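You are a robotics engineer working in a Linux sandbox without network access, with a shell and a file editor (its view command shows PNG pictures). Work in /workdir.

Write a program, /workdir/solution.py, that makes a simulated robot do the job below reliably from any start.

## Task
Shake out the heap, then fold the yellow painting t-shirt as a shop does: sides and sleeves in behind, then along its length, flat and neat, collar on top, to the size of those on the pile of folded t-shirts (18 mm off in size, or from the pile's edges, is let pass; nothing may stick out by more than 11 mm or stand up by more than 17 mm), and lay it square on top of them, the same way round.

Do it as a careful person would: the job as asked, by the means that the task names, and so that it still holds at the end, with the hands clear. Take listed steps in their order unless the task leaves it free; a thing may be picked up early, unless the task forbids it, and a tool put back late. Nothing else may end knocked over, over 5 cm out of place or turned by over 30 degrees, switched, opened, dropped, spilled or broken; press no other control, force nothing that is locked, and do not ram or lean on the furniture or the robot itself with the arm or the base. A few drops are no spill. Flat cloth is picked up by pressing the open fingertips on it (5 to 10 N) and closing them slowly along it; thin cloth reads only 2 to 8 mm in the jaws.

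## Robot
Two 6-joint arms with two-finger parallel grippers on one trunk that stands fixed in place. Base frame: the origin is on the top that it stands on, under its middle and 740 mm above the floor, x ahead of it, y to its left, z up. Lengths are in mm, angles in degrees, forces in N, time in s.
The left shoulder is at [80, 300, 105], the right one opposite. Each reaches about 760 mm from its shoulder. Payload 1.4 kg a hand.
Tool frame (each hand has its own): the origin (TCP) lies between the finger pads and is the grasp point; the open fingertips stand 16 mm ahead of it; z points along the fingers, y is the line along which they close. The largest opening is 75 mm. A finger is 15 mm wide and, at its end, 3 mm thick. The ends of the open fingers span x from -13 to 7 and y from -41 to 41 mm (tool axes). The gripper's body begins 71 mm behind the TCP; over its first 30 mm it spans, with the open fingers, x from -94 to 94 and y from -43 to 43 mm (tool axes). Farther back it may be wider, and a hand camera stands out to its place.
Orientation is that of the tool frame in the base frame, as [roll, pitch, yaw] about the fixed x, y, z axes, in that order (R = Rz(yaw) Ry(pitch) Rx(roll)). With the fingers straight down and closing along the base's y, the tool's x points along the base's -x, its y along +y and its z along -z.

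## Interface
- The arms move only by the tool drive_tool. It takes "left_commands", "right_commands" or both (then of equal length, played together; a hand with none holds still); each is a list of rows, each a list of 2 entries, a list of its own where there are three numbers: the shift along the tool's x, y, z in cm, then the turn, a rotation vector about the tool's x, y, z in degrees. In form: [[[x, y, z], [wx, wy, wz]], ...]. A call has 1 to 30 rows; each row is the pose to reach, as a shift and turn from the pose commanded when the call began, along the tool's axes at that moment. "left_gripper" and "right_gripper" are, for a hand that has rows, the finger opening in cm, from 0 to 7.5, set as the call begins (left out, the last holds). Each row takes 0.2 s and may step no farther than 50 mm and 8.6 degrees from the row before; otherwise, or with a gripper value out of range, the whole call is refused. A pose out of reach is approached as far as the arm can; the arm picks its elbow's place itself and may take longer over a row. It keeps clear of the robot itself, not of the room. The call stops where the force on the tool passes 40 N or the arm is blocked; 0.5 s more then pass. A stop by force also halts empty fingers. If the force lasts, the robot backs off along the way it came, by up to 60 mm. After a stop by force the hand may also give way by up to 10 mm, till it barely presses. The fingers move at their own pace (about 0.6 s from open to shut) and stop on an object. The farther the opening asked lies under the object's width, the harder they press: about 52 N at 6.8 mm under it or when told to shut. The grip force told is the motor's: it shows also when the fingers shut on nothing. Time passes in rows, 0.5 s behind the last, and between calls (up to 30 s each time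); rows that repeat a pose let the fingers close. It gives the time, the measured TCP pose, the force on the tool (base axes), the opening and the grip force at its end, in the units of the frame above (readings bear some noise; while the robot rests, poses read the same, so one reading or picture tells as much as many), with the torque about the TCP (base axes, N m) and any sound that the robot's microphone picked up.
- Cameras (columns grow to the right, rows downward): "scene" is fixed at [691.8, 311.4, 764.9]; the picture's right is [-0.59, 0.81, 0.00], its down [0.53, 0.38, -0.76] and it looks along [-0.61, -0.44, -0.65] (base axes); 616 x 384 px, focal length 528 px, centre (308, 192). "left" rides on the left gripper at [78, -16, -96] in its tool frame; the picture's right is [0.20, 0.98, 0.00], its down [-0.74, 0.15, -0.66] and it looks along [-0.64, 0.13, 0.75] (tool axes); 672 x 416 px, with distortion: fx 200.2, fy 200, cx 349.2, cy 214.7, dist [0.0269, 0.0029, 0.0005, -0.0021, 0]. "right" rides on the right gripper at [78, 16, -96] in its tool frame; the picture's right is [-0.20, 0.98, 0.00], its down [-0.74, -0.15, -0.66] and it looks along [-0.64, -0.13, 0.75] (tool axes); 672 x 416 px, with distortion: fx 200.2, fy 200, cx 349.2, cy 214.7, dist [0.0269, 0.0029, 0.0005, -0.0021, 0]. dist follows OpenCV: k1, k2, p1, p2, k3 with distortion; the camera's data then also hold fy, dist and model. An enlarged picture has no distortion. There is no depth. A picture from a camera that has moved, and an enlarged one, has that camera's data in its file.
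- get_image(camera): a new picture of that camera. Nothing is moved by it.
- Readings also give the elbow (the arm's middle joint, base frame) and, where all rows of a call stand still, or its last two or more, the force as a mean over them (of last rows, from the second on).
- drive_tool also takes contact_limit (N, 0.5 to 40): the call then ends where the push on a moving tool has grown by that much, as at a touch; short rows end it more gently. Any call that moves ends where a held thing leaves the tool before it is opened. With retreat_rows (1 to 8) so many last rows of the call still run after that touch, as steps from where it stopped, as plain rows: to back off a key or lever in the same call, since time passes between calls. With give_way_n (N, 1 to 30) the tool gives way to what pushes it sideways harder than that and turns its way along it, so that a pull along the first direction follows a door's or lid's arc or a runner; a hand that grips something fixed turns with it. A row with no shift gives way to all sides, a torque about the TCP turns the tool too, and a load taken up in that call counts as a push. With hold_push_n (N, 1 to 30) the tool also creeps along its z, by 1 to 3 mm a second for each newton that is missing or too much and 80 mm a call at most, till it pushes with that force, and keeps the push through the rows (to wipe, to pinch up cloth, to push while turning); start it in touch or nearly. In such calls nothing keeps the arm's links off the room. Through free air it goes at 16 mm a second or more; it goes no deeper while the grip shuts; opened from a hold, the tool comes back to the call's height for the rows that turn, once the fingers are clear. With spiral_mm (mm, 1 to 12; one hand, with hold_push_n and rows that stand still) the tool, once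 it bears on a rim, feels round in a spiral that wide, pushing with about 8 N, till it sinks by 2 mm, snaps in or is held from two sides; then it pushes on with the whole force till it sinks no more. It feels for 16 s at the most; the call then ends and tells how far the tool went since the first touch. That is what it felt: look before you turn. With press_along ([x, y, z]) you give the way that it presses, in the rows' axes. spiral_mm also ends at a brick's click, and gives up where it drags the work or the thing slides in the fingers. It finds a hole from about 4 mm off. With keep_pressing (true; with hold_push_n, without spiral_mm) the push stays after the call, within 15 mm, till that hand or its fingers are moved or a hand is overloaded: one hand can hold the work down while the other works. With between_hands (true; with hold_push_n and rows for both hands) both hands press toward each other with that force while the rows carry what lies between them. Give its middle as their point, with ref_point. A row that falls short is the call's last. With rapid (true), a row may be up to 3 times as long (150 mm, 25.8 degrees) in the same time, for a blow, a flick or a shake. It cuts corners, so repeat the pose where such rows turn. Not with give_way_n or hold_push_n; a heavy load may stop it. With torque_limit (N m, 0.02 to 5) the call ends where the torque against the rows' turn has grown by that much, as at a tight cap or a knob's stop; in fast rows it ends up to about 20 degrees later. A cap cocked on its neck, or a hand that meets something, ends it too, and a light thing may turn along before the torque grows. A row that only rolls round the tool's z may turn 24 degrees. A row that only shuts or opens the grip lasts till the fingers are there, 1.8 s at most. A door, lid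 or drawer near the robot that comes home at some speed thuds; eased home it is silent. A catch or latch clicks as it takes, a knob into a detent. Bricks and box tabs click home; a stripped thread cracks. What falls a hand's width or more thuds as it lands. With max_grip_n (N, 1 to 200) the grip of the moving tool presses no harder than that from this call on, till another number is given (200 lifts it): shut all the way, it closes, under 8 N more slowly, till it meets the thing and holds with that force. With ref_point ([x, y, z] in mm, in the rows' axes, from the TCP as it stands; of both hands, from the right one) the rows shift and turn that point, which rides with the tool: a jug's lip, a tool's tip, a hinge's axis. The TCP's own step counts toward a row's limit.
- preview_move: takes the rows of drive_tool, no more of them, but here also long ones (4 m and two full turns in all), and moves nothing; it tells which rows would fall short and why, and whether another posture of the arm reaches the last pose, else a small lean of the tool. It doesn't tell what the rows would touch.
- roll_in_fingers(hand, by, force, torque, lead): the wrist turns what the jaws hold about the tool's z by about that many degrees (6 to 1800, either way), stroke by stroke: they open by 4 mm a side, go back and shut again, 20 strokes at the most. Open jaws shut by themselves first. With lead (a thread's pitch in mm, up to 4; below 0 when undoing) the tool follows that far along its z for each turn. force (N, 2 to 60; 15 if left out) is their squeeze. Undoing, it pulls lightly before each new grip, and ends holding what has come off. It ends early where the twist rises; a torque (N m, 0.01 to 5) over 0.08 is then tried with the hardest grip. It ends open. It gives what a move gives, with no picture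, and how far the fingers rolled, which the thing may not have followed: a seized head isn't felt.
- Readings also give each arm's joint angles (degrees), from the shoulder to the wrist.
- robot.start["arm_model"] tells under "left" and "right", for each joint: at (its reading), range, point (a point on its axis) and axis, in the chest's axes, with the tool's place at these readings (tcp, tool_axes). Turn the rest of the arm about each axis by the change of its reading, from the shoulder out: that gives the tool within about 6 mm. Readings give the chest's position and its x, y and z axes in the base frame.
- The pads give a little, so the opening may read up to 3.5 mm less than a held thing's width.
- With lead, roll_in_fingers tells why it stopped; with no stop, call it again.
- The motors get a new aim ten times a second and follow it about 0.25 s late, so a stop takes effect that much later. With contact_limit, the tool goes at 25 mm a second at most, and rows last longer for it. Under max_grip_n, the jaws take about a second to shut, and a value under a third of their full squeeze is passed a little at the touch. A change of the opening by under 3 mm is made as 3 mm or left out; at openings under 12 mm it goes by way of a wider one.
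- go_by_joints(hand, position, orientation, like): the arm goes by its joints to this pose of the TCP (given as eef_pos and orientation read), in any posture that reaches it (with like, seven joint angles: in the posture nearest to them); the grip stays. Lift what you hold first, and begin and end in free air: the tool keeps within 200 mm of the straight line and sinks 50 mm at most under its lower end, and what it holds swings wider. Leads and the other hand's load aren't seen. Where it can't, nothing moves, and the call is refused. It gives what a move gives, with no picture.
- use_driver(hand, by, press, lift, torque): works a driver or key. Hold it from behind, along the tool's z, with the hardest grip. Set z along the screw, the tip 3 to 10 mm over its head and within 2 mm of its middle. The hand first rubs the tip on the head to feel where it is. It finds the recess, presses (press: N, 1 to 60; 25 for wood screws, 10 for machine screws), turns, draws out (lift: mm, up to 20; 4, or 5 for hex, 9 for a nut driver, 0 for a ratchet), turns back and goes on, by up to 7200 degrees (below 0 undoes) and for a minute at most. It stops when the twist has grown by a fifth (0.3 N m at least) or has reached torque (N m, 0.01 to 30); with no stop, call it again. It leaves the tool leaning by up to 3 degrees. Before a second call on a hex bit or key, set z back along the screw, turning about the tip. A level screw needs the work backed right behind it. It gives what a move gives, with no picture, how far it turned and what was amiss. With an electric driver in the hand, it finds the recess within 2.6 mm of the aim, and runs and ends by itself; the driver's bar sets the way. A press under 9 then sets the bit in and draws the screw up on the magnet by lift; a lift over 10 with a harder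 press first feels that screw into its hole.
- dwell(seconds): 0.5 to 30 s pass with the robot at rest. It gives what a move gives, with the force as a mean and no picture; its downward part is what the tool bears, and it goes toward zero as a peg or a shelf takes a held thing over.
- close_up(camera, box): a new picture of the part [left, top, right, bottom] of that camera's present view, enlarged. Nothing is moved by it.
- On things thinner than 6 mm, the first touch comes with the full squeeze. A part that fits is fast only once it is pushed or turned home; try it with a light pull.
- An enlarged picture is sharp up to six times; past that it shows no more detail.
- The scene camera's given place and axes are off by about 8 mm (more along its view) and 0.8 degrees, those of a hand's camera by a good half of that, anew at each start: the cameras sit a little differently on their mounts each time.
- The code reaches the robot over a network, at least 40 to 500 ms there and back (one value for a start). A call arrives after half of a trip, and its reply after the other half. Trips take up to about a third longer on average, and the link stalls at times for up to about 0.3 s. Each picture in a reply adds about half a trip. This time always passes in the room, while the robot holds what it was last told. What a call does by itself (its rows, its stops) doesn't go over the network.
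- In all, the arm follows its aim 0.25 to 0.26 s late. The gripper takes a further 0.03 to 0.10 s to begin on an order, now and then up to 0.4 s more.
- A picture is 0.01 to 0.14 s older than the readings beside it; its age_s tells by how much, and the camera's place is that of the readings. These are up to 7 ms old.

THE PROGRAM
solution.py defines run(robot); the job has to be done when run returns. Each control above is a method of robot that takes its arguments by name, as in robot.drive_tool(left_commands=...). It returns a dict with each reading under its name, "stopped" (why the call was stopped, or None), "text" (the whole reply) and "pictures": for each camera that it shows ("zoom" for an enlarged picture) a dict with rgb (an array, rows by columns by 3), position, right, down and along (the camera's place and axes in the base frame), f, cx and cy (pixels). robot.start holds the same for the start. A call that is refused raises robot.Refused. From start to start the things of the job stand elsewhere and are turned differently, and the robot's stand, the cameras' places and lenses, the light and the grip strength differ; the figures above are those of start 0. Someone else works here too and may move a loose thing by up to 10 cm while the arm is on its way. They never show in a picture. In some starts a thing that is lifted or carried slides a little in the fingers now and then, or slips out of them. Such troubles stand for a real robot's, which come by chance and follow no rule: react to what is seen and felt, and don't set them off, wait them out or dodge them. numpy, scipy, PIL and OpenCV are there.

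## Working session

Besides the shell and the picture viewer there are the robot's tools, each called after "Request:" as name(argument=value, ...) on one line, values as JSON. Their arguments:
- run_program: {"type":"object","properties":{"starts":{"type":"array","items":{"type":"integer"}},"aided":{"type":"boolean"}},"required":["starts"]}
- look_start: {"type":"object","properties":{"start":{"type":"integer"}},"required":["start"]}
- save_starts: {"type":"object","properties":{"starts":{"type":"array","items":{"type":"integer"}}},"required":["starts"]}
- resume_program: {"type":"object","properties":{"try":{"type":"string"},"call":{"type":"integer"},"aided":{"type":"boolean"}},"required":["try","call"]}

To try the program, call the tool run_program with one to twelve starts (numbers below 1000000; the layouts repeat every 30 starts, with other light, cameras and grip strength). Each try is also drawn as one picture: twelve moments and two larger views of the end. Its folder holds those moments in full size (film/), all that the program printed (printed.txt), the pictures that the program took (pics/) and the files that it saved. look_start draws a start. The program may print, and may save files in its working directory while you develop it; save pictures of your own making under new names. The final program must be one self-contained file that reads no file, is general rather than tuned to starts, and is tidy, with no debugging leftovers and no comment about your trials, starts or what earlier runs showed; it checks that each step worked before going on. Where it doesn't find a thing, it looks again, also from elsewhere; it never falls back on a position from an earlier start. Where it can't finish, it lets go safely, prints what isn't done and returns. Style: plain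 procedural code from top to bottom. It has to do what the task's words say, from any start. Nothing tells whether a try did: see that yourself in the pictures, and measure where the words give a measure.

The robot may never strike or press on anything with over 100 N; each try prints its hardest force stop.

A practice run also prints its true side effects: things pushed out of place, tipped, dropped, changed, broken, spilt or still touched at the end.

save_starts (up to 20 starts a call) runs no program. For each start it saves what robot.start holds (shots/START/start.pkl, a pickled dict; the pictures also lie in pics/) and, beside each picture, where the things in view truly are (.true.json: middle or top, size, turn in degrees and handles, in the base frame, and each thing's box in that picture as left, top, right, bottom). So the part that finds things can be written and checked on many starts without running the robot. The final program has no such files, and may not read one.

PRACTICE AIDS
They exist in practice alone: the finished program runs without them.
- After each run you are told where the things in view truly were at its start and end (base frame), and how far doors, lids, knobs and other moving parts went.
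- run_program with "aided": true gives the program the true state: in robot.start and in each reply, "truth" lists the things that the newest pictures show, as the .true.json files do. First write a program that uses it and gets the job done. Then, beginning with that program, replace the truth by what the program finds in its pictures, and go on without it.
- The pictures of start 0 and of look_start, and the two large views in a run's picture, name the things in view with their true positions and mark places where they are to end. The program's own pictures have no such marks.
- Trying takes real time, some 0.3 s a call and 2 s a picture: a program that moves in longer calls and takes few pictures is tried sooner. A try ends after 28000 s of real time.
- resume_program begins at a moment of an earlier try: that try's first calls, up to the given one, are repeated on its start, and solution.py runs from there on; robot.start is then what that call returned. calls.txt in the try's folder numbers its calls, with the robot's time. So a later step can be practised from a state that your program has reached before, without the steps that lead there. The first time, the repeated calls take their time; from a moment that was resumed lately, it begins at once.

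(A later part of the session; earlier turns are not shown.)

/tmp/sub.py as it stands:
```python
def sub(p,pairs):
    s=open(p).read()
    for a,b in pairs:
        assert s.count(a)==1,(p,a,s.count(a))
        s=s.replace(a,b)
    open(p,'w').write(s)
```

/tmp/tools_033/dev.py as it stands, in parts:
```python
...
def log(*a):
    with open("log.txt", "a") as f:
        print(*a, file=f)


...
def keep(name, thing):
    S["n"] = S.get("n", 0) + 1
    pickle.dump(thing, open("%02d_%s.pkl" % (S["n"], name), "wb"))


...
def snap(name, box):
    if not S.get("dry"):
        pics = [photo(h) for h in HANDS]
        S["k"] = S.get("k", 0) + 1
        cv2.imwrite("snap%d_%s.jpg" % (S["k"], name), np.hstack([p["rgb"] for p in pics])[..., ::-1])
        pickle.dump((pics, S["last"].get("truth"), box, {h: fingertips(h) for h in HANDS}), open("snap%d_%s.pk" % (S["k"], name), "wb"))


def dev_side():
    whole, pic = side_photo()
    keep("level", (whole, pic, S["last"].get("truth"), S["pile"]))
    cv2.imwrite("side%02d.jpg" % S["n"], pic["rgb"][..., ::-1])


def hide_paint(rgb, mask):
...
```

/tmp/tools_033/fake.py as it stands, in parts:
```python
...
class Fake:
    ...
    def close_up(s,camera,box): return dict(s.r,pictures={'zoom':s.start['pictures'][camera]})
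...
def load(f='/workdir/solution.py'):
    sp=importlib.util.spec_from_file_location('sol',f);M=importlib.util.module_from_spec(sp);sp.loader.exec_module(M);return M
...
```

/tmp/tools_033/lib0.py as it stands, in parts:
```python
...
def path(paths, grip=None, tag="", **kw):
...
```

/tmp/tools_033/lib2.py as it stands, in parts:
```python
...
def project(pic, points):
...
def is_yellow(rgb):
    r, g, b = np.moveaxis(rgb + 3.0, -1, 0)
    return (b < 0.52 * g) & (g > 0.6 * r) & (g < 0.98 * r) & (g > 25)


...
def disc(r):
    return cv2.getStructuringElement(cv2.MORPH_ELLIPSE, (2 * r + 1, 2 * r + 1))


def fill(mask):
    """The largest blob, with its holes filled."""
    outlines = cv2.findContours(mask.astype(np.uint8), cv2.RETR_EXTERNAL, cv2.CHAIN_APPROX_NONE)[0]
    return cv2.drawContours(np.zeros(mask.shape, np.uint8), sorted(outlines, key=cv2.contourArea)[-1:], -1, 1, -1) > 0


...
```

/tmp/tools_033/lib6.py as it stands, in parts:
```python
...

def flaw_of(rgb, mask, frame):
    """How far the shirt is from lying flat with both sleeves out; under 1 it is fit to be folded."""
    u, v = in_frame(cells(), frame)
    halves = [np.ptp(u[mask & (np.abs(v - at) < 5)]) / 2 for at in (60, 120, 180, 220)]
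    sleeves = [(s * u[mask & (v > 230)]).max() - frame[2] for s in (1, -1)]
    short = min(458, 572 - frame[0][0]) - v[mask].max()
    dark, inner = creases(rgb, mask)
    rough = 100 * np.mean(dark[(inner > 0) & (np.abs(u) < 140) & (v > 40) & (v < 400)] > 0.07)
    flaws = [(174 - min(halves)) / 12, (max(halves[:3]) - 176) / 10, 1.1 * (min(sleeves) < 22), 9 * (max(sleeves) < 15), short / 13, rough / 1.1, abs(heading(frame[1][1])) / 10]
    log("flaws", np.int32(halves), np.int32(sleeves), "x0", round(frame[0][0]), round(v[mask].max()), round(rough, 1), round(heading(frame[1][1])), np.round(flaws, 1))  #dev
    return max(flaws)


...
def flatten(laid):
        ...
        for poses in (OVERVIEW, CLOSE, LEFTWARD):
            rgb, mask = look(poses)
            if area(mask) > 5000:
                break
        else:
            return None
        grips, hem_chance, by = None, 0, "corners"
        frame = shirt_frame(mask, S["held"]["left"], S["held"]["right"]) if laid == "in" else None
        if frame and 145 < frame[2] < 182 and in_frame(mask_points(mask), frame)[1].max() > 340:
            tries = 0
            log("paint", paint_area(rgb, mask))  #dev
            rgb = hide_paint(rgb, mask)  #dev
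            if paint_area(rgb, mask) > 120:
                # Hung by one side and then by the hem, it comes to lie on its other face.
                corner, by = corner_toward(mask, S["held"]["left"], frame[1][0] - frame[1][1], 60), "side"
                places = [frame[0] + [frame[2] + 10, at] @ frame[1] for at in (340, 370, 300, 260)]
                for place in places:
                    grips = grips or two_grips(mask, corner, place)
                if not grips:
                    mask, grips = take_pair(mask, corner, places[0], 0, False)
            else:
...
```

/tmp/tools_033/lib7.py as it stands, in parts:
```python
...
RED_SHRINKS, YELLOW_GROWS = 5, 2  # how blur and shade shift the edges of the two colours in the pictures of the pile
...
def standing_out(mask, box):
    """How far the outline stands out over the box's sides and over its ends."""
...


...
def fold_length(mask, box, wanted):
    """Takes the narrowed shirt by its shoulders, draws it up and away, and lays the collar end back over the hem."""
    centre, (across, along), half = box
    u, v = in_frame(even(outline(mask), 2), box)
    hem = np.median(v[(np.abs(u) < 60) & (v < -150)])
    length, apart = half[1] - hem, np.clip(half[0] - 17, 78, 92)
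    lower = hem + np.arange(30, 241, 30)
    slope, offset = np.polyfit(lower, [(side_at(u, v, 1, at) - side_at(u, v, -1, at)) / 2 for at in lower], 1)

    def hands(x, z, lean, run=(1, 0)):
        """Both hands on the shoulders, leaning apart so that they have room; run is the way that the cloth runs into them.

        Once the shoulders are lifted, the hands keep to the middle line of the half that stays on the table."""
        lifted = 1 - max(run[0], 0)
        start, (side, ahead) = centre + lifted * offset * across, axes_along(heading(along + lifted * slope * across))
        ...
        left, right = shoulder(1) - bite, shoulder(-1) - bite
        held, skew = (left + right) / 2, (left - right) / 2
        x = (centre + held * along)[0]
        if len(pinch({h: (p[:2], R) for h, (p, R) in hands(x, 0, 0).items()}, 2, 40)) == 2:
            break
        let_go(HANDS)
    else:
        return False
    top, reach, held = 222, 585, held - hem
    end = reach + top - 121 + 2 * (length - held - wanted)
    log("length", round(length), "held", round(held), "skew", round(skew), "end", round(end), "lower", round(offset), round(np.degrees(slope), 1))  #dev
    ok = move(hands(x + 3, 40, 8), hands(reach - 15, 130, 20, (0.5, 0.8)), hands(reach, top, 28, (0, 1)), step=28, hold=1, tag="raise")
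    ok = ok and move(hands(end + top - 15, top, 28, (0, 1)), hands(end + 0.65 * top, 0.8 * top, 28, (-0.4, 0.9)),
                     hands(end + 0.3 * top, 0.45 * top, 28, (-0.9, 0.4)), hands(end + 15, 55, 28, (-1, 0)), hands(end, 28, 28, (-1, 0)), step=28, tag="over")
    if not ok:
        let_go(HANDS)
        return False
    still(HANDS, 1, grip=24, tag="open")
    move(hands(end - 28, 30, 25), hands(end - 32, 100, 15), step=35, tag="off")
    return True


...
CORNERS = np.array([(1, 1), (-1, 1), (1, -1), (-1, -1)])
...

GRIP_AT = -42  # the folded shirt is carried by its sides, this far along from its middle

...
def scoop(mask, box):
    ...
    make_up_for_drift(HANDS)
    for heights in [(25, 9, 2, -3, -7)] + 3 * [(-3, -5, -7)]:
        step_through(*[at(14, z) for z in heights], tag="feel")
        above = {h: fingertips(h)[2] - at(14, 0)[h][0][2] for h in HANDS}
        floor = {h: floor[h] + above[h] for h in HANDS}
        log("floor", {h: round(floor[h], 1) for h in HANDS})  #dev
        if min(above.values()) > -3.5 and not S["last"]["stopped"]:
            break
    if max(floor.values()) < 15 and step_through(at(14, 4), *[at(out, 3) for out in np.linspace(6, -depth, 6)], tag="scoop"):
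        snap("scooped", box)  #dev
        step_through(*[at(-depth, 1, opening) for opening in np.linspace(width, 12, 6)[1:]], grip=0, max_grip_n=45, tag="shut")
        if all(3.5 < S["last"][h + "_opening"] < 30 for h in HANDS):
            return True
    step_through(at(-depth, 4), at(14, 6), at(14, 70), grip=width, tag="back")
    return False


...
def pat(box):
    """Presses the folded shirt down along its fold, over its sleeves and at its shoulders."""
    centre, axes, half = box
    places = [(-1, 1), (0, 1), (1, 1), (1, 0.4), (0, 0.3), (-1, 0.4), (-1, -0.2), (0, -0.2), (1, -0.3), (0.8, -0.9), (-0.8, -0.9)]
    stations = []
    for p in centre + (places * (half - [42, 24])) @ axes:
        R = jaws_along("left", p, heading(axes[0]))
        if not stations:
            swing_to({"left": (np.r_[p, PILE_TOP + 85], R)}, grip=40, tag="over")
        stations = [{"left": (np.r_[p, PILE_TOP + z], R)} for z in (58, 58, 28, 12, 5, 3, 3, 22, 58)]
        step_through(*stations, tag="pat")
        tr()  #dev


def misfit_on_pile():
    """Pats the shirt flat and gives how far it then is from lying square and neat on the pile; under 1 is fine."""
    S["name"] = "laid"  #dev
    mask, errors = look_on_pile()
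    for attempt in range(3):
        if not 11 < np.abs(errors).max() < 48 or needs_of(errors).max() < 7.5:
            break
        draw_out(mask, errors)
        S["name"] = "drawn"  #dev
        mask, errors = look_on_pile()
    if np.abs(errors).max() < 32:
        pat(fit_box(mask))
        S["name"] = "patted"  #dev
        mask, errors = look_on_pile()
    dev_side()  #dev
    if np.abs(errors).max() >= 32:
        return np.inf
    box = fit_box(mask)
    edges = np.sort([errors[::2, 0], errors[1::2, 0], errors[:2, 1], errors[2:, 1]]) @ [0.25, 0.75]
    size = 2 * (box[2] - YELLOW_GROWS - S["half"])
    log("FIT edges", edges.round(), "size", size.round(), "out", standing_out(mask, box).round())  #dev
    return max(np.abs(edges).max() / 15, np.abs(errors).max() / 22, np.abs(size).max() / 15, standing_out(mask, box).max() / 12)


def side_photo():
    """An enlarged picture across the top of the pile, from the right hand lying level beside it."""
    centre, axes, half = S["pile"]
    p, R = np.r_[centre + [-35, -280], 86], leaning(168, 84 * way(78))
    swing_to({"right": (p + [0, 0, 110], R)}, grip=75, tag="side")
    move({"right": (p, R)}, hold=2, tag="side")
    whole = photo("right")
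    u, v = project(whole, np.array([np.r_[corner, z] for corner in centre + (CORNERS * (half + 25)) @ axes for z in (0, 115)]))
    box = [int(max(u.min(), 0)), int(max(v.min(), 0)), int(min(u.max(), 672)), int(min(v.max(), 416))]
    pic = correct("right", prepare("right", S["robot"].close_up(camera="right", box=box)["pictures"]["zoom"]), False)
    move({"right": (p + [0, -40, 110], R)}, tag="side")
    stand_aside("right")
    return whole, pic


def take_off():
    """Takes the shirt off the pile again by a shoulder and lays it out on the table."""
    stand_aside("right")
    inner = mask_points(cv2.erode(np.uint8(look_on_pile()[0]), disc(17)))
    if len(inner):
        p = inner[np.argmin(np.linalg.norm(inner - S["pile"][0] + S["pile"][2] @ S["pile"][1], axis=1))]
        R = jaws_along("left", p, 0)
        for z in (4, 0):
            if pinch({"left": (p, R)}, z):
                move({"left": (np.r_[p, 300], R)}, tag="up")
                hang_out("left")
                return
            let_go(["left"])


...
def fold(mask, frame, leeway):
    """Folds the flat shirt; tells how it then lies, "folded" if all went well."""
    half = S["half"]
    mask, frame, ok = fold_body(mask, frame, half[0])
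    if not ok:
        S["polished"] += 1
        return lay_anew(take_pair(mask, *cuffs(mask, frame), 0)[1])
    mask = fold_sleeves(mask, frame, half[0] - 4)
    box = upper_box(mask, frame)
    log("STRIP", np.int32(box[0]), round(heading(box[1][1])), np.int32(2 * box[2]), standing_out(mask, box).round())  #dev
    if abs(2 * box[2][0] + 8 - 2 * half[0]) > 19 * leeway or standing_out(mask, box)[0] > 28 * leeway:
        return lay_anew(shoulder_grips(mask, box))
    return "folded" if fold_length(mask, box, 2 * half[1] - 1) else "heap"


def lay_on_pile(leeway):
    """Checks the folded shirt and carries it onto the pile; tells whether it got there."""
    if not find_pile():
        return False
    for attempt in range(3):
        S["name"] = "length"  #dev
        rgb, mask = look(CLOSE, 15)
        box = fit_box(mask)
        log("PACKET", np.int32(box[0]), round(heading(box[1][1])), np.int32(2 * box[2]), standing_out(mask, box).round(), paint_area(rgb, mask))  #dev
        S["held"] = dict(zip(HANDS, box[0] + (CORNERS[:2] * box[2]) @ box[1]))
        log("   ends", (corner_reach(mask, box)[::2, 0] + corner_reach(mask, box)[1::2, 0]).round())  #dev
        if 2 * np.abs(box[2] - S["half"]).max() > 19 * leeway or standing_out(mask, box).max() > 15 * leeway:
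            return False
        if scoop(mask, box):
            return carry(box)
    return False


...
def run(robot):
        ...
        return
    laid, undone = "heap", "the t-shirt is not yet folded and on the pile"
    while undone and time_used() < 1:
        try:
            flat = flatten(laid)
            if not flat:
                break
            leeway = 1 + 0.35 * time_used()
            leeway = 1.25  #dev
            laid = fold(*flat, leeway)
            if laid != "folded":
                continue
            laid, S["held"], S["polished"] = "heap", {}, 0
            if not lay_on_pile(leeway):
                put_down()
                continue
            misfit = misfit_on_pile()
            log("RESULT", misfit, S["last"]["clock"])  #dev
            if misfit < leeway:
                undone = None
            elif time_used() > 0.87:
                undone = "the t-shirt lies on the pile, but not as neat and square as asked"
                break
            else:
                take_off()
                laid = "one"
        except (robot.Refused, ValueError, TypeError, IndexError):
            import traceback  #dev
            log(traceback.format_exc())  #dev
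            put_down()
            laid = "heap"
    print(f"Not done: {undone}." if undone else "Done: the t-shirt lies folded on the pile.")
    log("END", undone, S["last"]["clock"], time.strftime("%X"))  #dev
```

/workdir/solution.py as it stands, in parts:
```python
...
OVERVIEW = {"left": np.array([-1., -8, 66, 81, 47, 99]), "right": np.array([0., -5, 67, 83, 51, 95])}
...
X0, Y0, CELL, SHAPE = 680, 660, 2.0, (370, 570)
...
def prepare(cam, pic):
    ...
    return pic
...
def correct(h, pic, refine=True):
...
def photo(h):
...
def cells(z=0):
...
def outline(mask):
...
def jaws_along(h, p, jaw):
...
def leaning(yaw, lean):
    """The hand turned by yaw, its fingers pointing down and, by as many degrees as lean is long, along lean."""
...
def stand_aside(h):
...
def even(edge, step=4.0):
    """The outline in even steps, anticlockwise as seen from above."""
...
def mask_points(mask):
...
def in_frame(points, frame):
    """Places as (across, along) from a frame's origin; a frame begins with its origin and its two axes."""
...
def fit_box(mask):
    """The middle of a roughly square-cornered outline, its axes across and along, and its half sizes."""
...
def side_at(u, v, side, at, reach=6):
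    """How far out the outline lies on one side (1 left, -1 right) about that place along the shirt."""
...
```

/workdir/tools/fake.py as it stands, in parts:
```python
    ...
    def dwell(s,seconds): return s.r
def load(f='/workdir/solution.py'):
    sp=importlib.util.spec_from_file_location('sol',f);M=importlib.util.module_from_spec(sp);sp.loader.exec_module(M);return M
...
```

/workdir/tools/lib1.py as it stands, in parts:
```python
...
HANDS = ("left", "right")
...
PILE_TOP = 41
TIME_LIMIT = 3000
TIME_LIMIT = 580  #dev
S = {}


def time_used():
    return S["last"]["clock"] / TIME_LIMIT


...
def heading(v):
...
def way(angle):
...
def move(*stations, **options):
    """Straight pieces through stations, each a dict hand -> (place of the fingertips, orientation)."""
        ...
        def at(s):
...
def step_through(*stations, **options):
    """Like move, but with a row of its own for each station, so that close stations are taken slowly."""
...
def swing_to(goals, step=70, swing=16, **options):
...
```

View /workdir/view/a.png

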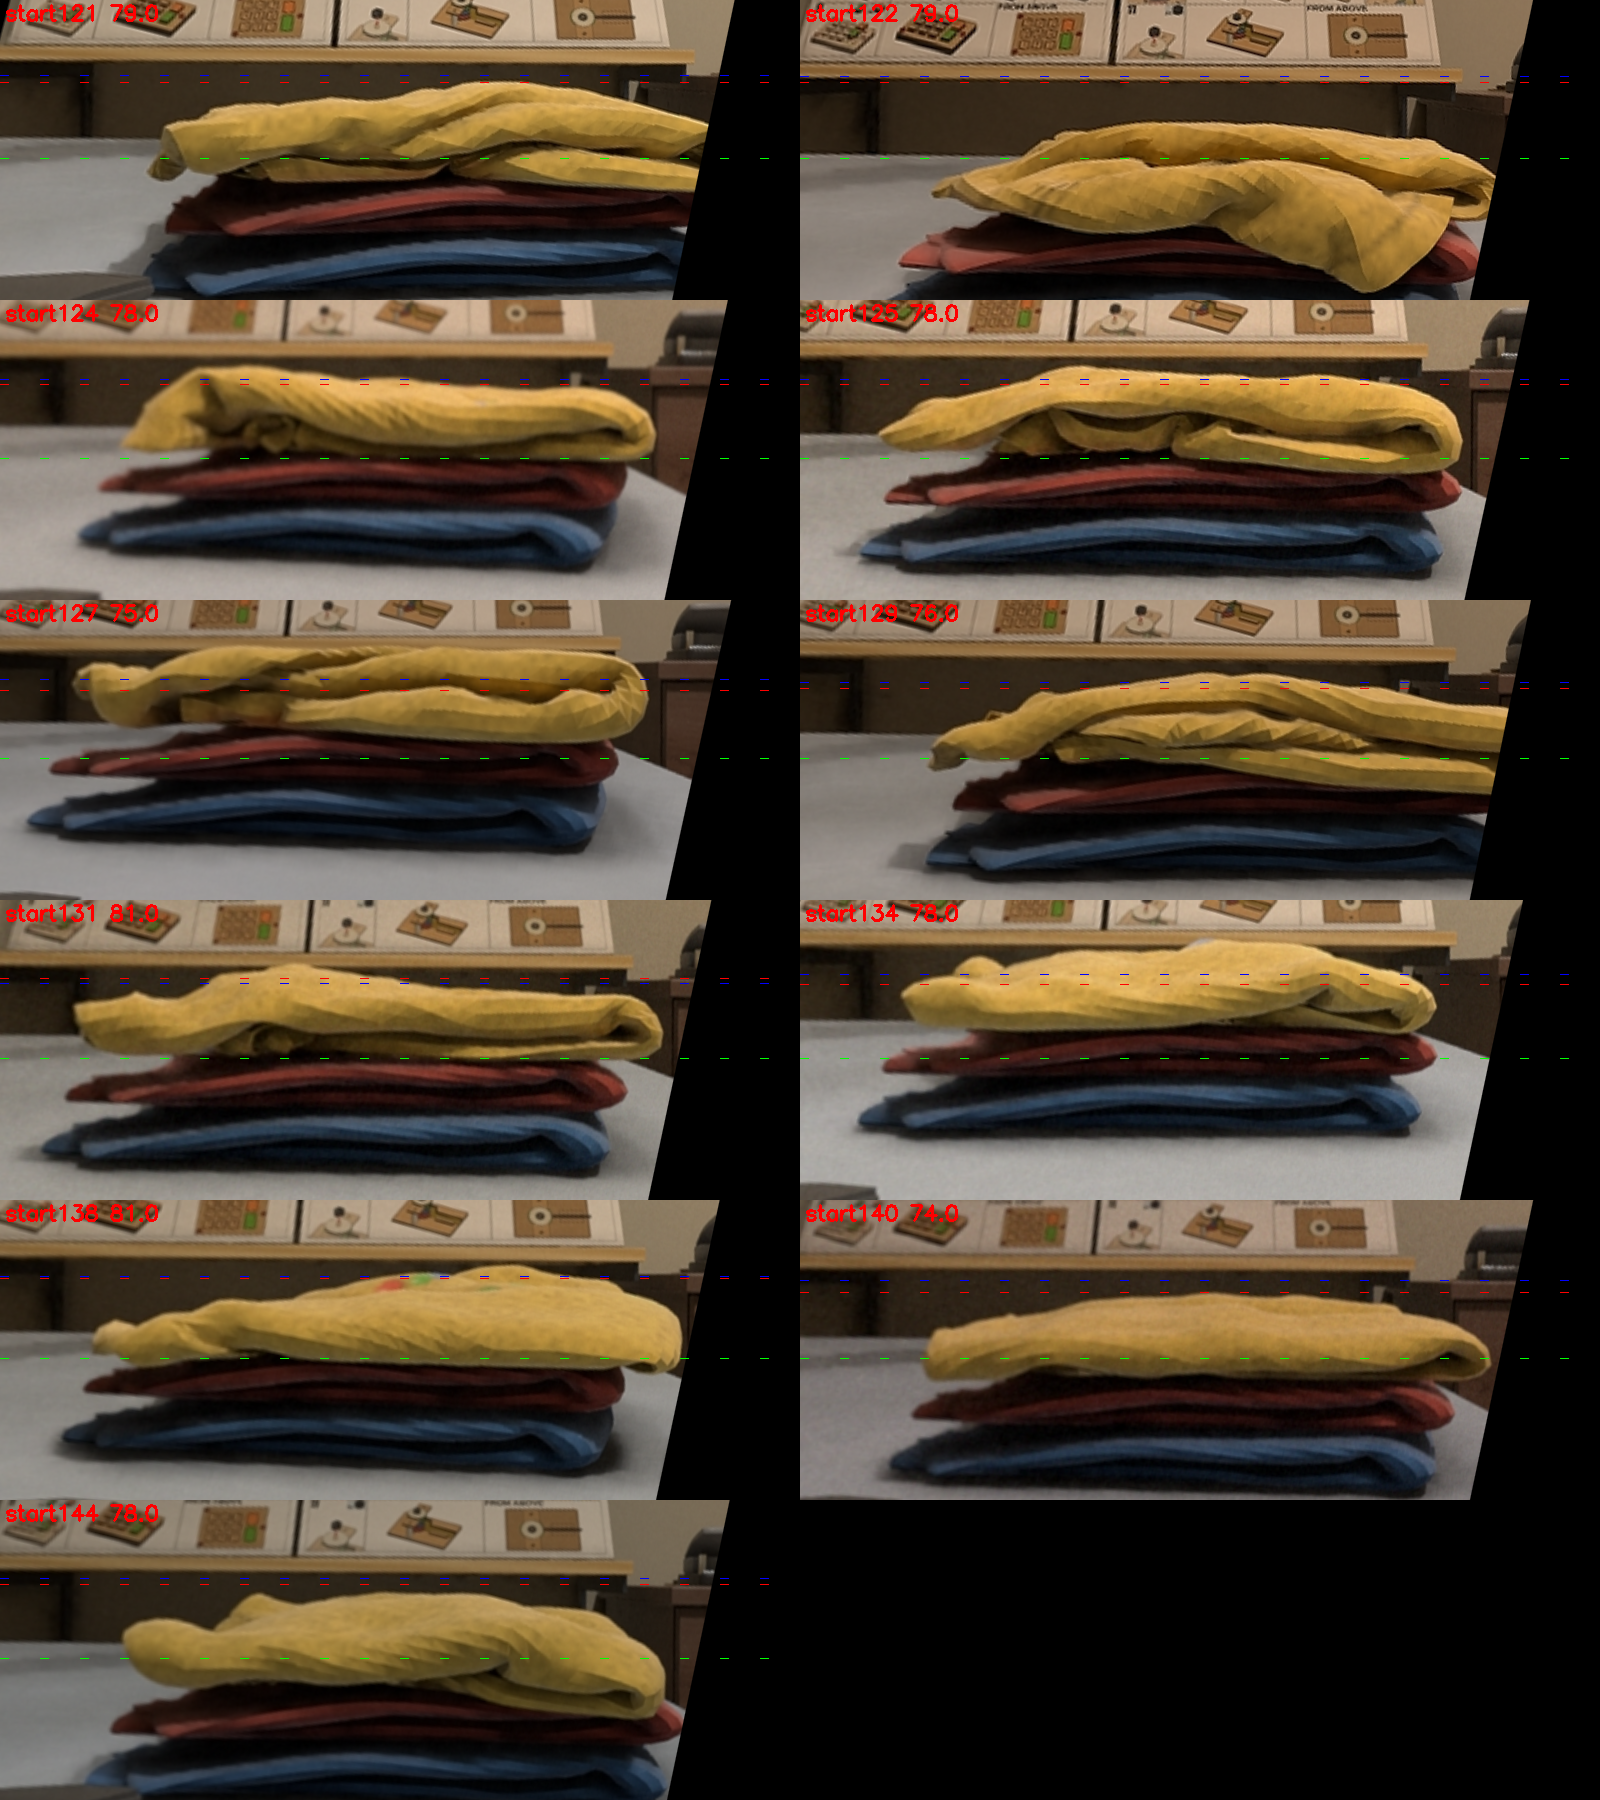

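```bash
cd /workdir; cat > /tmp/lv3.py <<'EOF'
import sys,glob,cv2,numpy as np,pickle
sys.path.insert(0,'/workdir/tools');import fake
M=fake.load();ims=[]
def height(pic,pile):
    centre,axes,half=pile
    along,z=np.meshgrid(np.arange(-150,150),np.arange(130,-20,-1))
    rgb=cv2.remap(cv2.blur(pic['rgb'],(3,3)),*M.project(pic,np.dstack([centre-half[0]*axes[0]+along[...,None]*axes[1],z])),cv2.INTER_LINEAR)
    r,g,b=np.moveaxis(rgb+3.,-1,0)
    red=M.fill((g<.62*r)&(b>.6*g)&(r>35))
    strict=M.is_yellow(rgb+0.)
    cloth=M.fill(cv2.morphologyEx(np.uint8((b<.72*g)&(g>.62*r)&(g>.55*np.median(g[strict]))|strict),cv2.MORPH_OPEN,np.ones((7,3),np.uint8)))
    cols=red.any(0)&(np.abs(along[0])<100)
    low=np.where(red,z,999).min(0)[cols]
    under=np.percentile(low,30)
    top=z[cloth].max()
    # to the middle of the pile
    cam=pic['position'][2]; near=abs((centre-pic['position'][:2])@axes[0])-half[0]
    h=cam+(top-under+21-cam)*(near+half[0]*.7)/near
    im=rgb[...,::-1].copy();im[red]=(0,0,255);im[cloth&~(cv2.erode(np.uint8(cloth),M.disc(1))>0)]=255
    return h,top-under+21,z[cloth].min()-under,im
for f in sorted(glob.glob('/workdir/runs/%s_*/*_level.pkl'%sys.argv[1])):
    whole,pic,truth,pile=pickle.load(open(f,'rb'))
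    t=[x for x in truth if 'yellow' in x['name']]
    h,h0,low,im=height(pic,pile)
    print(f[14:26],t[0]['top_z'],round(h,1),round(h0,1),low)
    ims.append(cv2.resize(im,None,fx=1.7,fy=1.7))
ims+=[0*ims[0]]*(-len(ims)%3)
cv2.imwrite('/workdir/view/a.png',np.vstack([np.hstack(ims[i:i+3]) for i in range(0,len(ims),3)]))
EOF
python3 /tmp/lv3.py 033
```

```text
033_start121 79.0 70.9 73.0 10.0
033_start122 79.0 78.0 78.7 -5.299999999999997
033_start124 78.0 79.9 80.0 15.0
033_start125 78.0 69.0 71.0 9.0
033_start127 75.0 66.4 69.0 8.0
033_start129 76.0 69.2 71.0 4.0
033_start131 81.0 76.7 77.0 15.0
033_start134 78.0 70.8 73.0 14.0
033_start138 81.0 73.5 75.0 8.0
033_start140 74.0 67.8 70.0 16.0
033_start144 78.0 71.2 73.0 6.0
```

View /workdir/view/a.png

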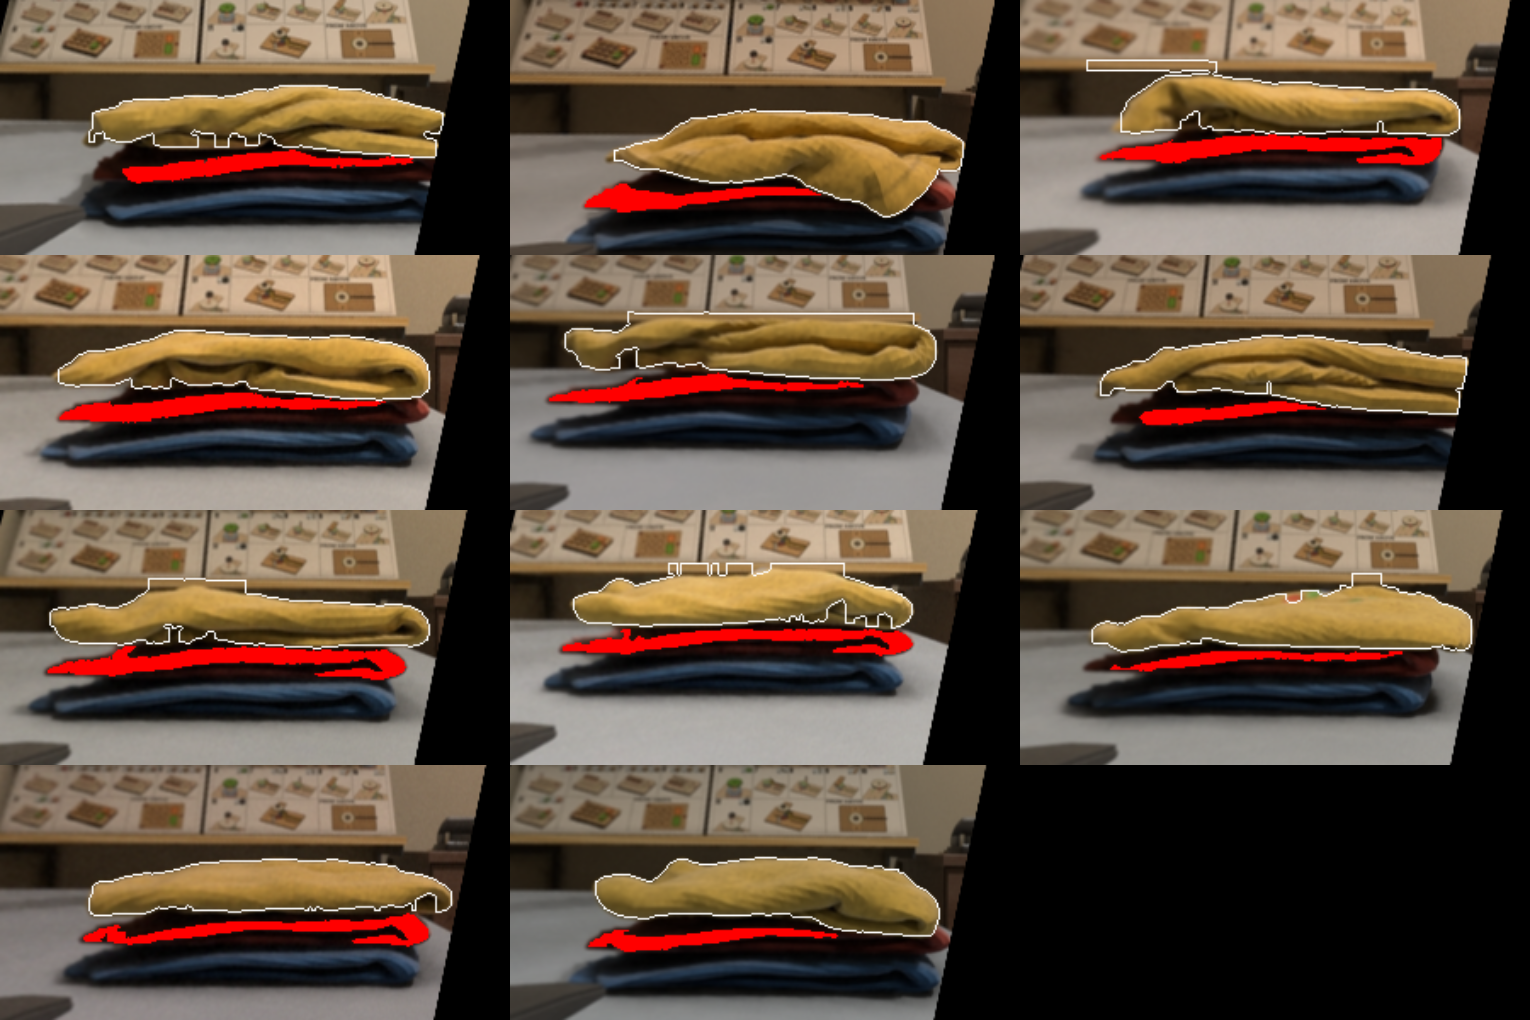

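```bash
cd /workdir; cat > /tmp/e1.py <<'EOF'
import sys; sys.path.insert(0,'/tmp')
from sub import sub
L7='/workdir/tools/lib7.py'
sub(L7,[
('''    top, reach, held = 222, 585, held - hem
    end = reach + top - 121 + 2 * (length - held - wanted)
    log("length", round(length), "held", round(held), "skew"''','''    top, reach, end = wanted - 12, 585, 285
    log("length", round(half[1] - hem), "top", round(top), "held", round(held - hem), "skew"'''),
('''    length, apart = half[1] - hem, np.clip(half[0] - 17, 78, 92)
''','''    apart = np.clip(half[0] - 17, 78, 92)
'''),
('''hands(end + 15, 55, 28, (-1, 0)), hands(end, 28, 28, (-1, 0)), step=28''','''hands(end + 9, 55, 28, (-1, 0)), hands(end - 6, 28, 28, (-1, 0)), step=28'''),
('''move(hands(end - 28, 30, 25), hands(end - 32, 100, 15)''','''move(hands(end - 34, 30, 25), hands(end - 38, 100, 15)'''),
('''fold_length(mask, box, 2 * half[1] - 1)''','''fold_length(mask, box, 2 * half[1])'''),
('GRIP_AT = -42','GRIP_AT = -38'),
('''    if max(floor.values()) < 15 and step_through(at(14, 4), *[at(out, 3) for out in np.linspace(6, -depth, 6)], tag="scoop"):
        snap("scooped", box)  #dev
        step_through(*[at(-depth, 1, opening) for opening in np.linspace(width, 12, 6)[1:]], grip=0, max_grip_n=45, tag="shut")
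        if all(3.5 < S["last"][h + "_opening"] < 30 for h in HANDS):
            return True
    step_through(at(-depth, 4), at(14, 6), at(14, 70), grip=width, tag="back")
    return False
''','''    for attempt in range(3 if max(floor.values()) < 16 else 0):
        if step_through(at(14, 4), *[at(out, 3) for out in np.linspace(6, -depth, 6)], tag="scoop"):
            snap("scooped", box)  #dev
            step_through(*[at(-depth, 1, opening) for opening in np.linspace(width, 12, 6)[1:]], grip=0, max_grip_n=45, tag="shut")
            if all(3.5 < S["last"][h + "_opening"] < 30 for h in HANDS):
                return True
            step_through(at(-depth, 5), grip=width, tag="open")
            break
        # A fingertip that presses on the table sticks there, so that hand comes in higher.
        floor = {h: floor[h] + 2 * (h in str(S["last"]["stopped"])) for h in HANDS}
        step_through(at(14, 6), tag="back")
    step_through(at(14, 6), at(14, 70), grip=width, tag="back")
    return False
'''),
('''    places = [(-1, 1), (0, 1), (1, 1), (1, 0.4), (0, 0.3), (-1, 0.4), (-1, -0.2), (0, -0.2), (1, -0.3), (0.8, -0.9), (-0.8, -0.9)]
    stations = []
    for p in centre + (places * (half - [42, 24])) @ axes:
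        R = jaws_along("left", p, heading(axes[0]))
        if not stations:
            swing_to({"left": (np.r_[p, PILE_TOP + 85], R)}, grip=40, tag="over")
        stations = [{"left": (np.r_[p, PILE_TOP + z], R)} for z in (58, 58, 28, 12, 5, 3, 3, 22, 58)]
        step_through(*stations, tag="pat")
''','''    places = [((-1) ** k * u, v) for k, v in enumerate(np.linspace(1, -0.8, 6)) for u in np.linspace(-1, 1, 3 + k % 2)]
    for k, p in enumerate(centre + (places * (half - [42, 24])) @ axes):
        R = jaws_along("left", p, heading(axes[0]))
        if k == 0:
            swing_to({"left": (np.r_[p, PILE_TOP + 85], R)}, grip=40, tag="over")
        step_through(*[{"left": (np.r_[p, PILE_TOP + z], R)} for z in (58, 58, 28, 12, 5, 3, 3, 22, 58)], tag="pat")
'''),
('''    """Presses the folded shirt down along its fold, over its sleeves and at its shoulders."""''','''    """Presses the folded shirt down, row by row from its fold to its shoulders."""'''),
('''    dev_side()  #dev
    if np.abs(errors).max() >= 32:
        return np.inf
    box = fit_box(mask)
    edges = np.sort([errors[::2, 0], errors[1::2, 0], errors[:2, 1], errors[2:, 1]]) @ [0.25, 0.75]
    size = 2 * (box[2] - YELLOW_GROWS - S["half"])
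    log("FIT edges", edges.round(), "size", size.round(), "out", standing_out(mask, box).round())  #dev
    return max(np.abs(edges).max() / 15, np.abs(errors).max() / 22, np.abs(size).max() / 15, standing_out(mask, box).max() / 12)
''','''    if np.abs(errors).max() >= 32:
        return np.inf
    box, up = fit_box(mask), standing_up()
    edges = np.sort([errors[::2, 0], errors[1::2, 0], errors[:2, 1], errors[2:, 1]]) @ [0.25, 0.75]
    size = 2 * (box[2] - YELLOW_GROWS - S["half"] - 1)
    log("FIT edges", edges.round(), "size", size.round(), "out", standing_out(mask, box).round(), "up", up)  #dev
    return max(np.abs(edges).max() / 20, np.abs(errors).max() / 28, np.abs(size).max() / 18, standing_out(mask, box).max() / 13.5, up / 22)
'''),
('''        if 2 * np.abs(box[2] - S["half"]).max() > 19 * leeway or standing_out(mask, box).max() > 15 * leeway:
''','''        log("   flap", flap_length(rgb, mask, box))  #dev
        size = 2 * (box[2] - S["half"]) + [5, -3]
        if max(np.abs(size).max() / 19, standing_out(mask, box).max() / 15, flap_length(rgb, mask, box) / 58) > leeway:
'''),
('''def lay_on_pile(leeway):''','''def flap_length(rgb, mask, box):
    """How far a dark line runs along the folded shirt's top near a side, as where a sleeve has slid out from under it."""
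    dark = cv2.morphologyEx(np.log(rgb[..., :2] + np.float32(10)), cv2.MORPH_BLACKHAT, np.ones((1, 7), np.uint8)).min(-1)
    u, v = in_frame(cells(), box)
    line = (dark > 0.11) & (cv2.erode(np.uint8(mask), np.ones((1, 23), np.uint8)) > 0) & (np.abs(v) < 95)
    return max(CELL * (line & (s * u > 35)).any(1).sum() for s in (1, -1))


def lay_on_pile(leeway):'''),
('''            leeway = 1.25  #dev
''',''),
('''            if misfit < leeway:
''','''            # While there is time to begin anew, only a shirt that lies well within the limits is left.
            if misfit < min(0.62 + 0.45 * time_used(), 1):
'''),
('''    print(f"Not done: {undone}."''','''    swing_to(OVERVIEW, grip=75, tag="end")
    print(f"Not done: {undone}."'''),
])
s=open(L7).read()
i=s.index('def side_photo'); j=s.index('def take_off')
s=s[:i]+s[j:]
new='''def standing_up():
    """Looks across the pile with the right hand lying level beside it: how far a part of the shirt stands up over the rest.

    A part that hangs down past the pile's top shirt counts as endlessly far."""
    centre, axes, _ = S["pile"]
    p, R = np.r_[centre + [-35, -280], 93], leaning(168, 84 * way(78))
    swing_to({"right": (p + [0, 0, 110], R)}, grip=75, tag="side")
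    move({"right": (p, R)}, hold=2, tag="side")
    pic = photo("right")
    dev_side(pic)  #dev
    move({"right": (p + [0, -40, 110], R)}, tag="side")
    stand_aside("right")
    return side_flaw(pic, centre, axes)


def side_flaw(pic, centre, axes):
    along, z = np.meshgrid(np.arange(-170, 170), np.arange(150, -40, -1))
    rgb = cv2.remap(pic["rgb"], *project(pic, np.dstack([centre - 30 * axes[0] + along[..., None] * axes[1], z])), cv2.INTER_LINEAR).astype(float)
    r, g, b = np.moveaxis(cv2.blur(rgb, (3, 3)) + 3, -1, 0)
    red, yellow = fill((g < 0.62 * r) & (b > 0.6 * g) & (r > 35)), is_yellow(rgb)
    if min(red.sum(), yellow.sum()) < 300:
        return 0
    # Seen so flatly, the cloth's top shines paler than its sides.
    cloth = yellow | ((b < 0.72 * g) & (g > 0.62 * r) & (g > 0.55 * np.median(g[yellow])))
    cloth = fill(cv2.morphologyEx(np.uint8(cloth), cv2.MORPH_OPEN, np.ones((11, 3), np.uint8)))
    top = np.where(cloth, z, -99).max(0)
    return np.inf if z[cloth].min() < np.percentile(z[red], 5) - 2 else top.max() - np.median(top[cloth.any(0)])


'''
i=s.index('def misfit_on_pile')
s=s[:i]+new+s[i:]
open(L7,'w').write(s)
sub('/workdir/tools/lib6.py',[
('''            rgb = hide_paint(rgb, mask)  #dev
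''',''),
('''        if frame and 145 < frame[2] < 182 and in_frame(mask_points(mask), frame)[1].max() > 340:
''','''        if frame and lies_from_hem(mask, frame):
'''),
('''def flaw_of(rgb, mask, frame):''','''def lies_from_hem(mask, frame):
    """Tells whether the shirt lies drawn out from its hem, as wide as its body and with straight sides."""
    u, v = in_frame(even(outline(mask), 2), frame)
    widths = [side_at(u, v, 1, at) + side_at(u, v, -1, at) for at in (60, 120, 180)]
    return 145 < frame[2] < 182 and v.max() > 340 and np.ptp(widths) < 56


def flaw_of(rgb, mask, frame):'''),
])
sub('/workdir/tools/lib1.py',[
('''TIME_LIMIT = 580  #dev
''',''),
('''def time_used():
''','''def time_used():
    if S["last"]["clock"] > 680: return 1  #dev
'''),
])
s=open('/workdir/tools/dev.py').read()
i=s.index('def dev_side')
s=s[:i]+'''def dev_side(whole):
    centre, axes, half = S["pile"]
    u, v = project(whole, np.array([np.r_[corner, z] for corner in centre + (CORNERS * (half + 25)) @ axes for z in (0, 115)]))
    box = [int(max(u.min(), 0)), int(max(v.min(), 0)), int(min(u.max(), 672)), int(min(v.max(), 416))]
    pic = correct("right", prepare("right", S["robot"].close_up(camera="right", box=box)["pictures"]["zoom"]), False)
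    keep("level", (whole, pic, S["last"].get("truth"), S["pile"]))
    cv2.imwrite("side%02d.jpg" % S["n"], pic["rgb"][..., ::-1])
'''
open('/workdir/tools/dev.py','w').write(s)
EOF
python3 /tmp/e1.py && sh mk.sh && cat > /tmp/lv4.py <<'EOF'
import sys,glob,cv2,numpy as np,pickle
sys.path.insert(0,'/workdir/tools');import fake
M=fake.load();ims=[]
src=open('/workdir/solution.py').read()
i=src.index('def side_flaw');j=src.index('def misfit_on_pile')
exec(src[i:j].replace('    return np.inf if','    S["dbg"]=(rgb,red,cloth,z[cloth].min()-np.percentile(z[red], 5))\n    return np.inf if'),M.__dict__)
for f in sorted(glob.glob('/workdir/runs/%s_*/*_level.pkl'%sys.argv[1])):
    whole,pic,truth,pile=pickle.load(open(f,'rb'))
    t=[x for x in truth or [] if 'yellow' in x['name']]
    a=M.side_flaw(pic,*pile[:2]);la=M.S['dbg'][3];b=M.side_flaw(whole,*pile[:2])
    rgb,red,cloth,low=M.S['dbg']
    print(f[14:30],t and t[0]['top_z'],'zoom',a,la,'whole',b,low)
    im=np.uint8(rgb[...,::-1]).copy();im[red]=(0,0,255);im[cloth&~(cv2.erode(np.uint8(cloth),M.disc(1))>0)]=255
    ims.append(cv2.resize(im,None,fx=1.4,fy=1.4))
ims+=[0*ims[0]]*(-len(ims)%3)
cv2.imwrite('/workdir/view/a.png',np.vstack([np.hstack(ims[i:i+3]) for i in range(0,len(ims),3)]))
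EOF
python3 /tmp/lv4.py 033
```

```text
033_start121/17_ 79.0 zoom 8.0 14.0 whole 8.0 14.0
033_start122/15_ 79.0 zoom inf -6.0 whole inf -6.0
033_start124/22_ 78.0 zoom 8.0 18.0 whole 14.0 18.0
033_start125/18_ 78.0 zoom 6.0 13.0 whole 3.0 14.0
033_start127/16_ 75.0 zoom 2.0 15.0 whole 2.0 14.0
033_start129/18_ 76.0 zoom 6.0 5.0 whole 17.0 6.0
033_start131/21_ 81.0 zoom 17.0 19.0 whole 16.0 19.0
033_start134/28_ 78.0 zoom 7.0 17.0 whole 2.0 16.0
033_start138/21_ 81.0 zoom 19.5 14.0 whole 18.0 13.0
033_start140/15_ 74.0 zoom 4.0 19.0 whole 5.0 18.0
033_start144/19_ 78.0 zoom 5.0 9.0 whole 6.0 8.0
```

View /workdir/view/a.png

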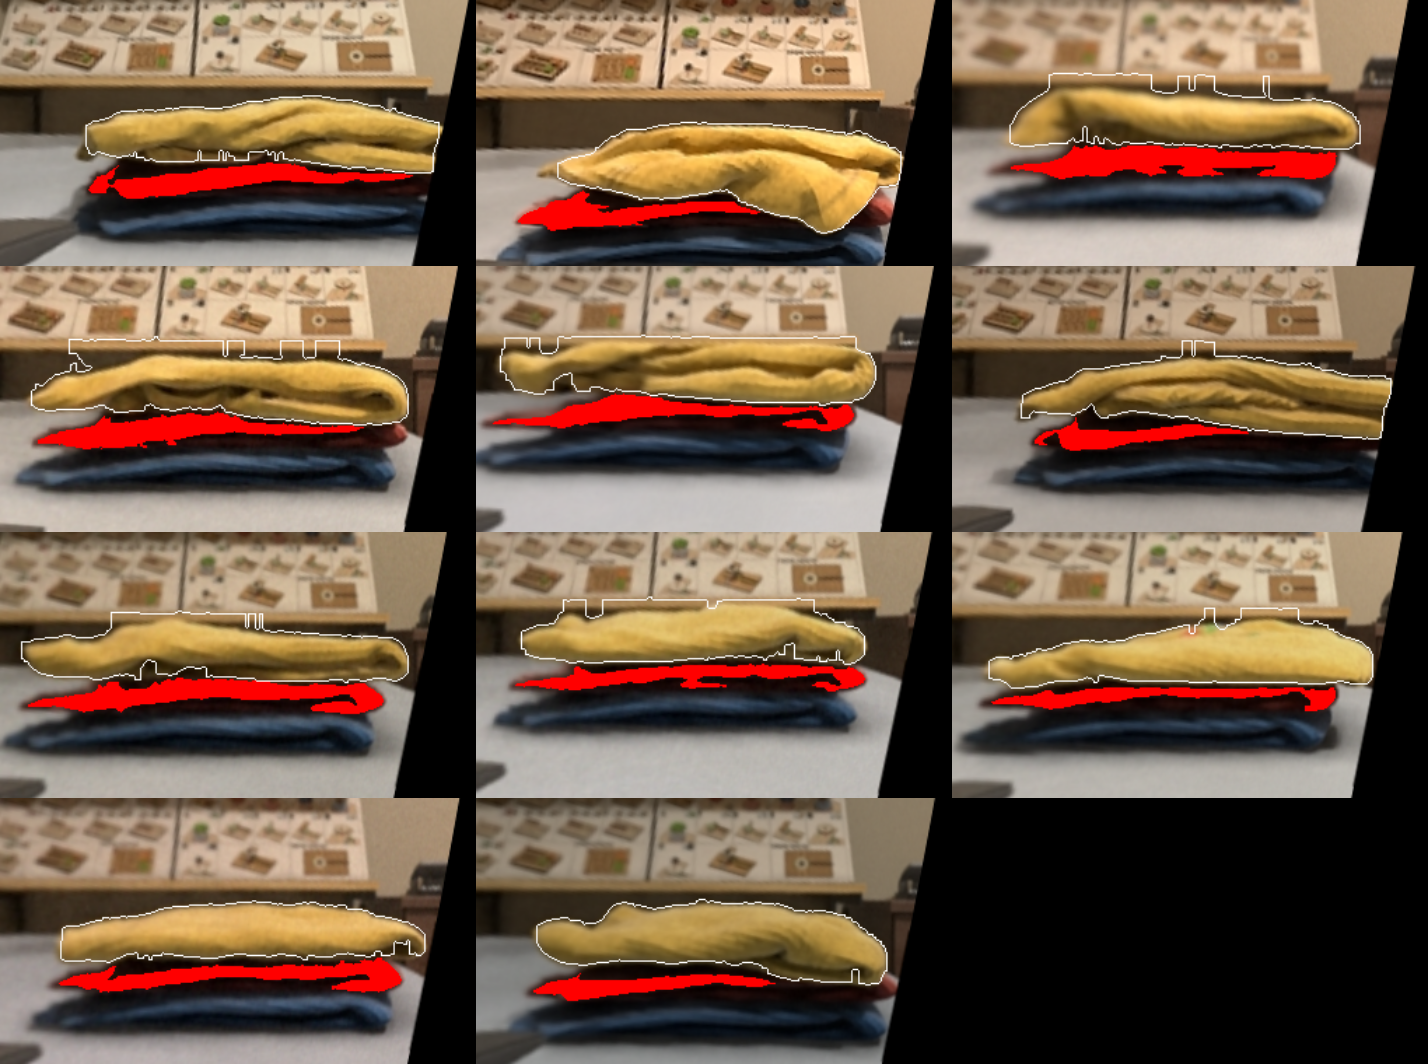

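```bash
cd /workdir; cat > /tmp/e2.py <<'EOF'
import sys; sys.path.insert(0,'/tmp')
from sub import sub
L7='/workdir/tools/lib7.py'
s=open(L7).read()
i=s.index('def standing_up'); j=s.index('def side_flaw'); k=s.index('    along, z = np.meshgrid(np.arange(-170')
new='''def side_photo():
    """An enlarged picture across the top of the pile, from the right hand lying level beside it."""
    centre, axes, half = S["pile"]
    p, R = np.r_[centre + [-35, -280], 98], leaning(168, 84 * way(78))
    swing_to({"right": (p + [0, 0, 100], R)}, grip=75, tag="side")
    move({"right": (p, R)}, hold=2, tag="side")
    whole = photo("right")
    u, v = project(whole, np.array([np.r_[corner, z] for corner in centre + (CORNERS * (half + 25)) @ axes for z in (0, 125)]))
    box = np.clip([u.min(), v.min(), u.max(), v.max()], 0, [672, 416] * 2).astype(int).tolist()
    pic = correct("right", prepare("right", S["robot"].close_up(camera="right", box=box)["pictures"]["zoom"]), False)
    dev_side(whole, pic)  #dev
    move({"right": (p + [0, -40, 100], R)}, tag="side")
    stand_aside("right")
    return pic


def standing_up(pic):
    """How far a part of the shirt stands up over the rest, seen from the side; endless where a part hangs down the pile."""
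    centre, axes, _ = S["pile"]
'''
s=s[:i]+new+s[k:]
open(L7,'w').write(s)
sub(L7,[('fit_box(mask), standing_up()','fit_box(mask), standing_up(side_photo())'),
('(g > 0.55 * np.median(g[yellow])))','(g > 0.65 * np.median(g[yellow])))')])
s=open('/workdir/tools/dev.py').read()
i=s.index('def dev_side')
s=s[:i]+'''def dev_side(whole, pic):
    keep("level", (whole, pic, S["last"].get("truth"), S["pile"]))
    cv2.imwrite("side%02d.jpg" % S["n"], pic["rgb"][..., ::-1])
'''
open('/workdir/tools/dev.py','w').write(s)
EOF
python3 /tmp/e2.py && sh mk.sh && cat > /tmp/lv4.py <<'EOF'
import sys,glob,cv2,numpy as np,pickle
sys.path.insert(0,'/workdir/tools');import fake
M=fake.load();ims=[]
src=open('/workdir/solution.py').read()
i=src.index('def standing_up');j=src.index('def misfit_on_pile')
exec(src[i:j].replace('    return np.inf if','    S["dbg"]=(rgb,red,cloth,z[cloth].min()-np.percentile(z[red], 5))\n    return np.inf if'),M.__dict__)
for f in sorted(glob.glob('/workdir/runs/%s_*/*_level.pkl'%sys.argv[1])):
    whole,pic,truth,pile=pickle.load(open(f,'rb'))
    t=[x for x in truth or [] if 'yellow' in x['name']]
    M.S['pile']=pile
    a=M.standing_up(pic)
    rgb,red,cloth,low=M.S['dbg']
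    print(f[14:30],t and t[0]['top_z'],'zoom',a,low)
    im=np.uint8(rgb[...,::-1]).copy();im[red&~(cv2.erode(np.uint8(red),M.disc(1))>0)]=(0,0,255);im[cloth&~(cv2.erode(np.uint8(cloth),M.disc(1))>0)]=255
    im=cv2.resize(im,None,fx=1.5,fy=1.5);cv2.putText(im,f[23:30]+' %s %s'%(t and t[0]['top_z'],a),(5,20),0,.7,(0,0,255),2)
    ims.append(im)
ims+=[0*ims[0]]*(-len(ims)%3)
cv2.imwrite('/workdir/view/a.png',np.vstack([np.hstack(ims[i:i+3]) for i in range(0,len(ims),3)]))
EOF
python3 /tmp/lv4.py 033; timeout 500 python3 tools/dry.py 86 | tail -5
```

```text
033_start121/17_ 79.0 zoom 8.0 15.0
033_start122/15_ 79.0 zoom inf -6.0
033_start124/22_ 78.0 zoom 8.0 19.0
033_start125/18_ 78.0 zoom 6.0 14.0
033_start127/16_ 75.0 zoom 2.0 15.0
033_start129/18_ 76.0 zoom 6.0 6.0
033_start131/21_ 81.0 zoom 17.0 19.0
033_start134/28_ 78.0 zoom 8.0 18.0
033_start138/21_ 81.0 zoom 20.0 15.0
033_start140/15_ 74.0 zoom 4.0 19.0
033_start144/19_ 78.0 zoom 5.0 9.0
Not done: the t-shirt is not yet folded and on the pile.
86 clock 695.8000000000021 [390.0, 431.0] 9.0
```

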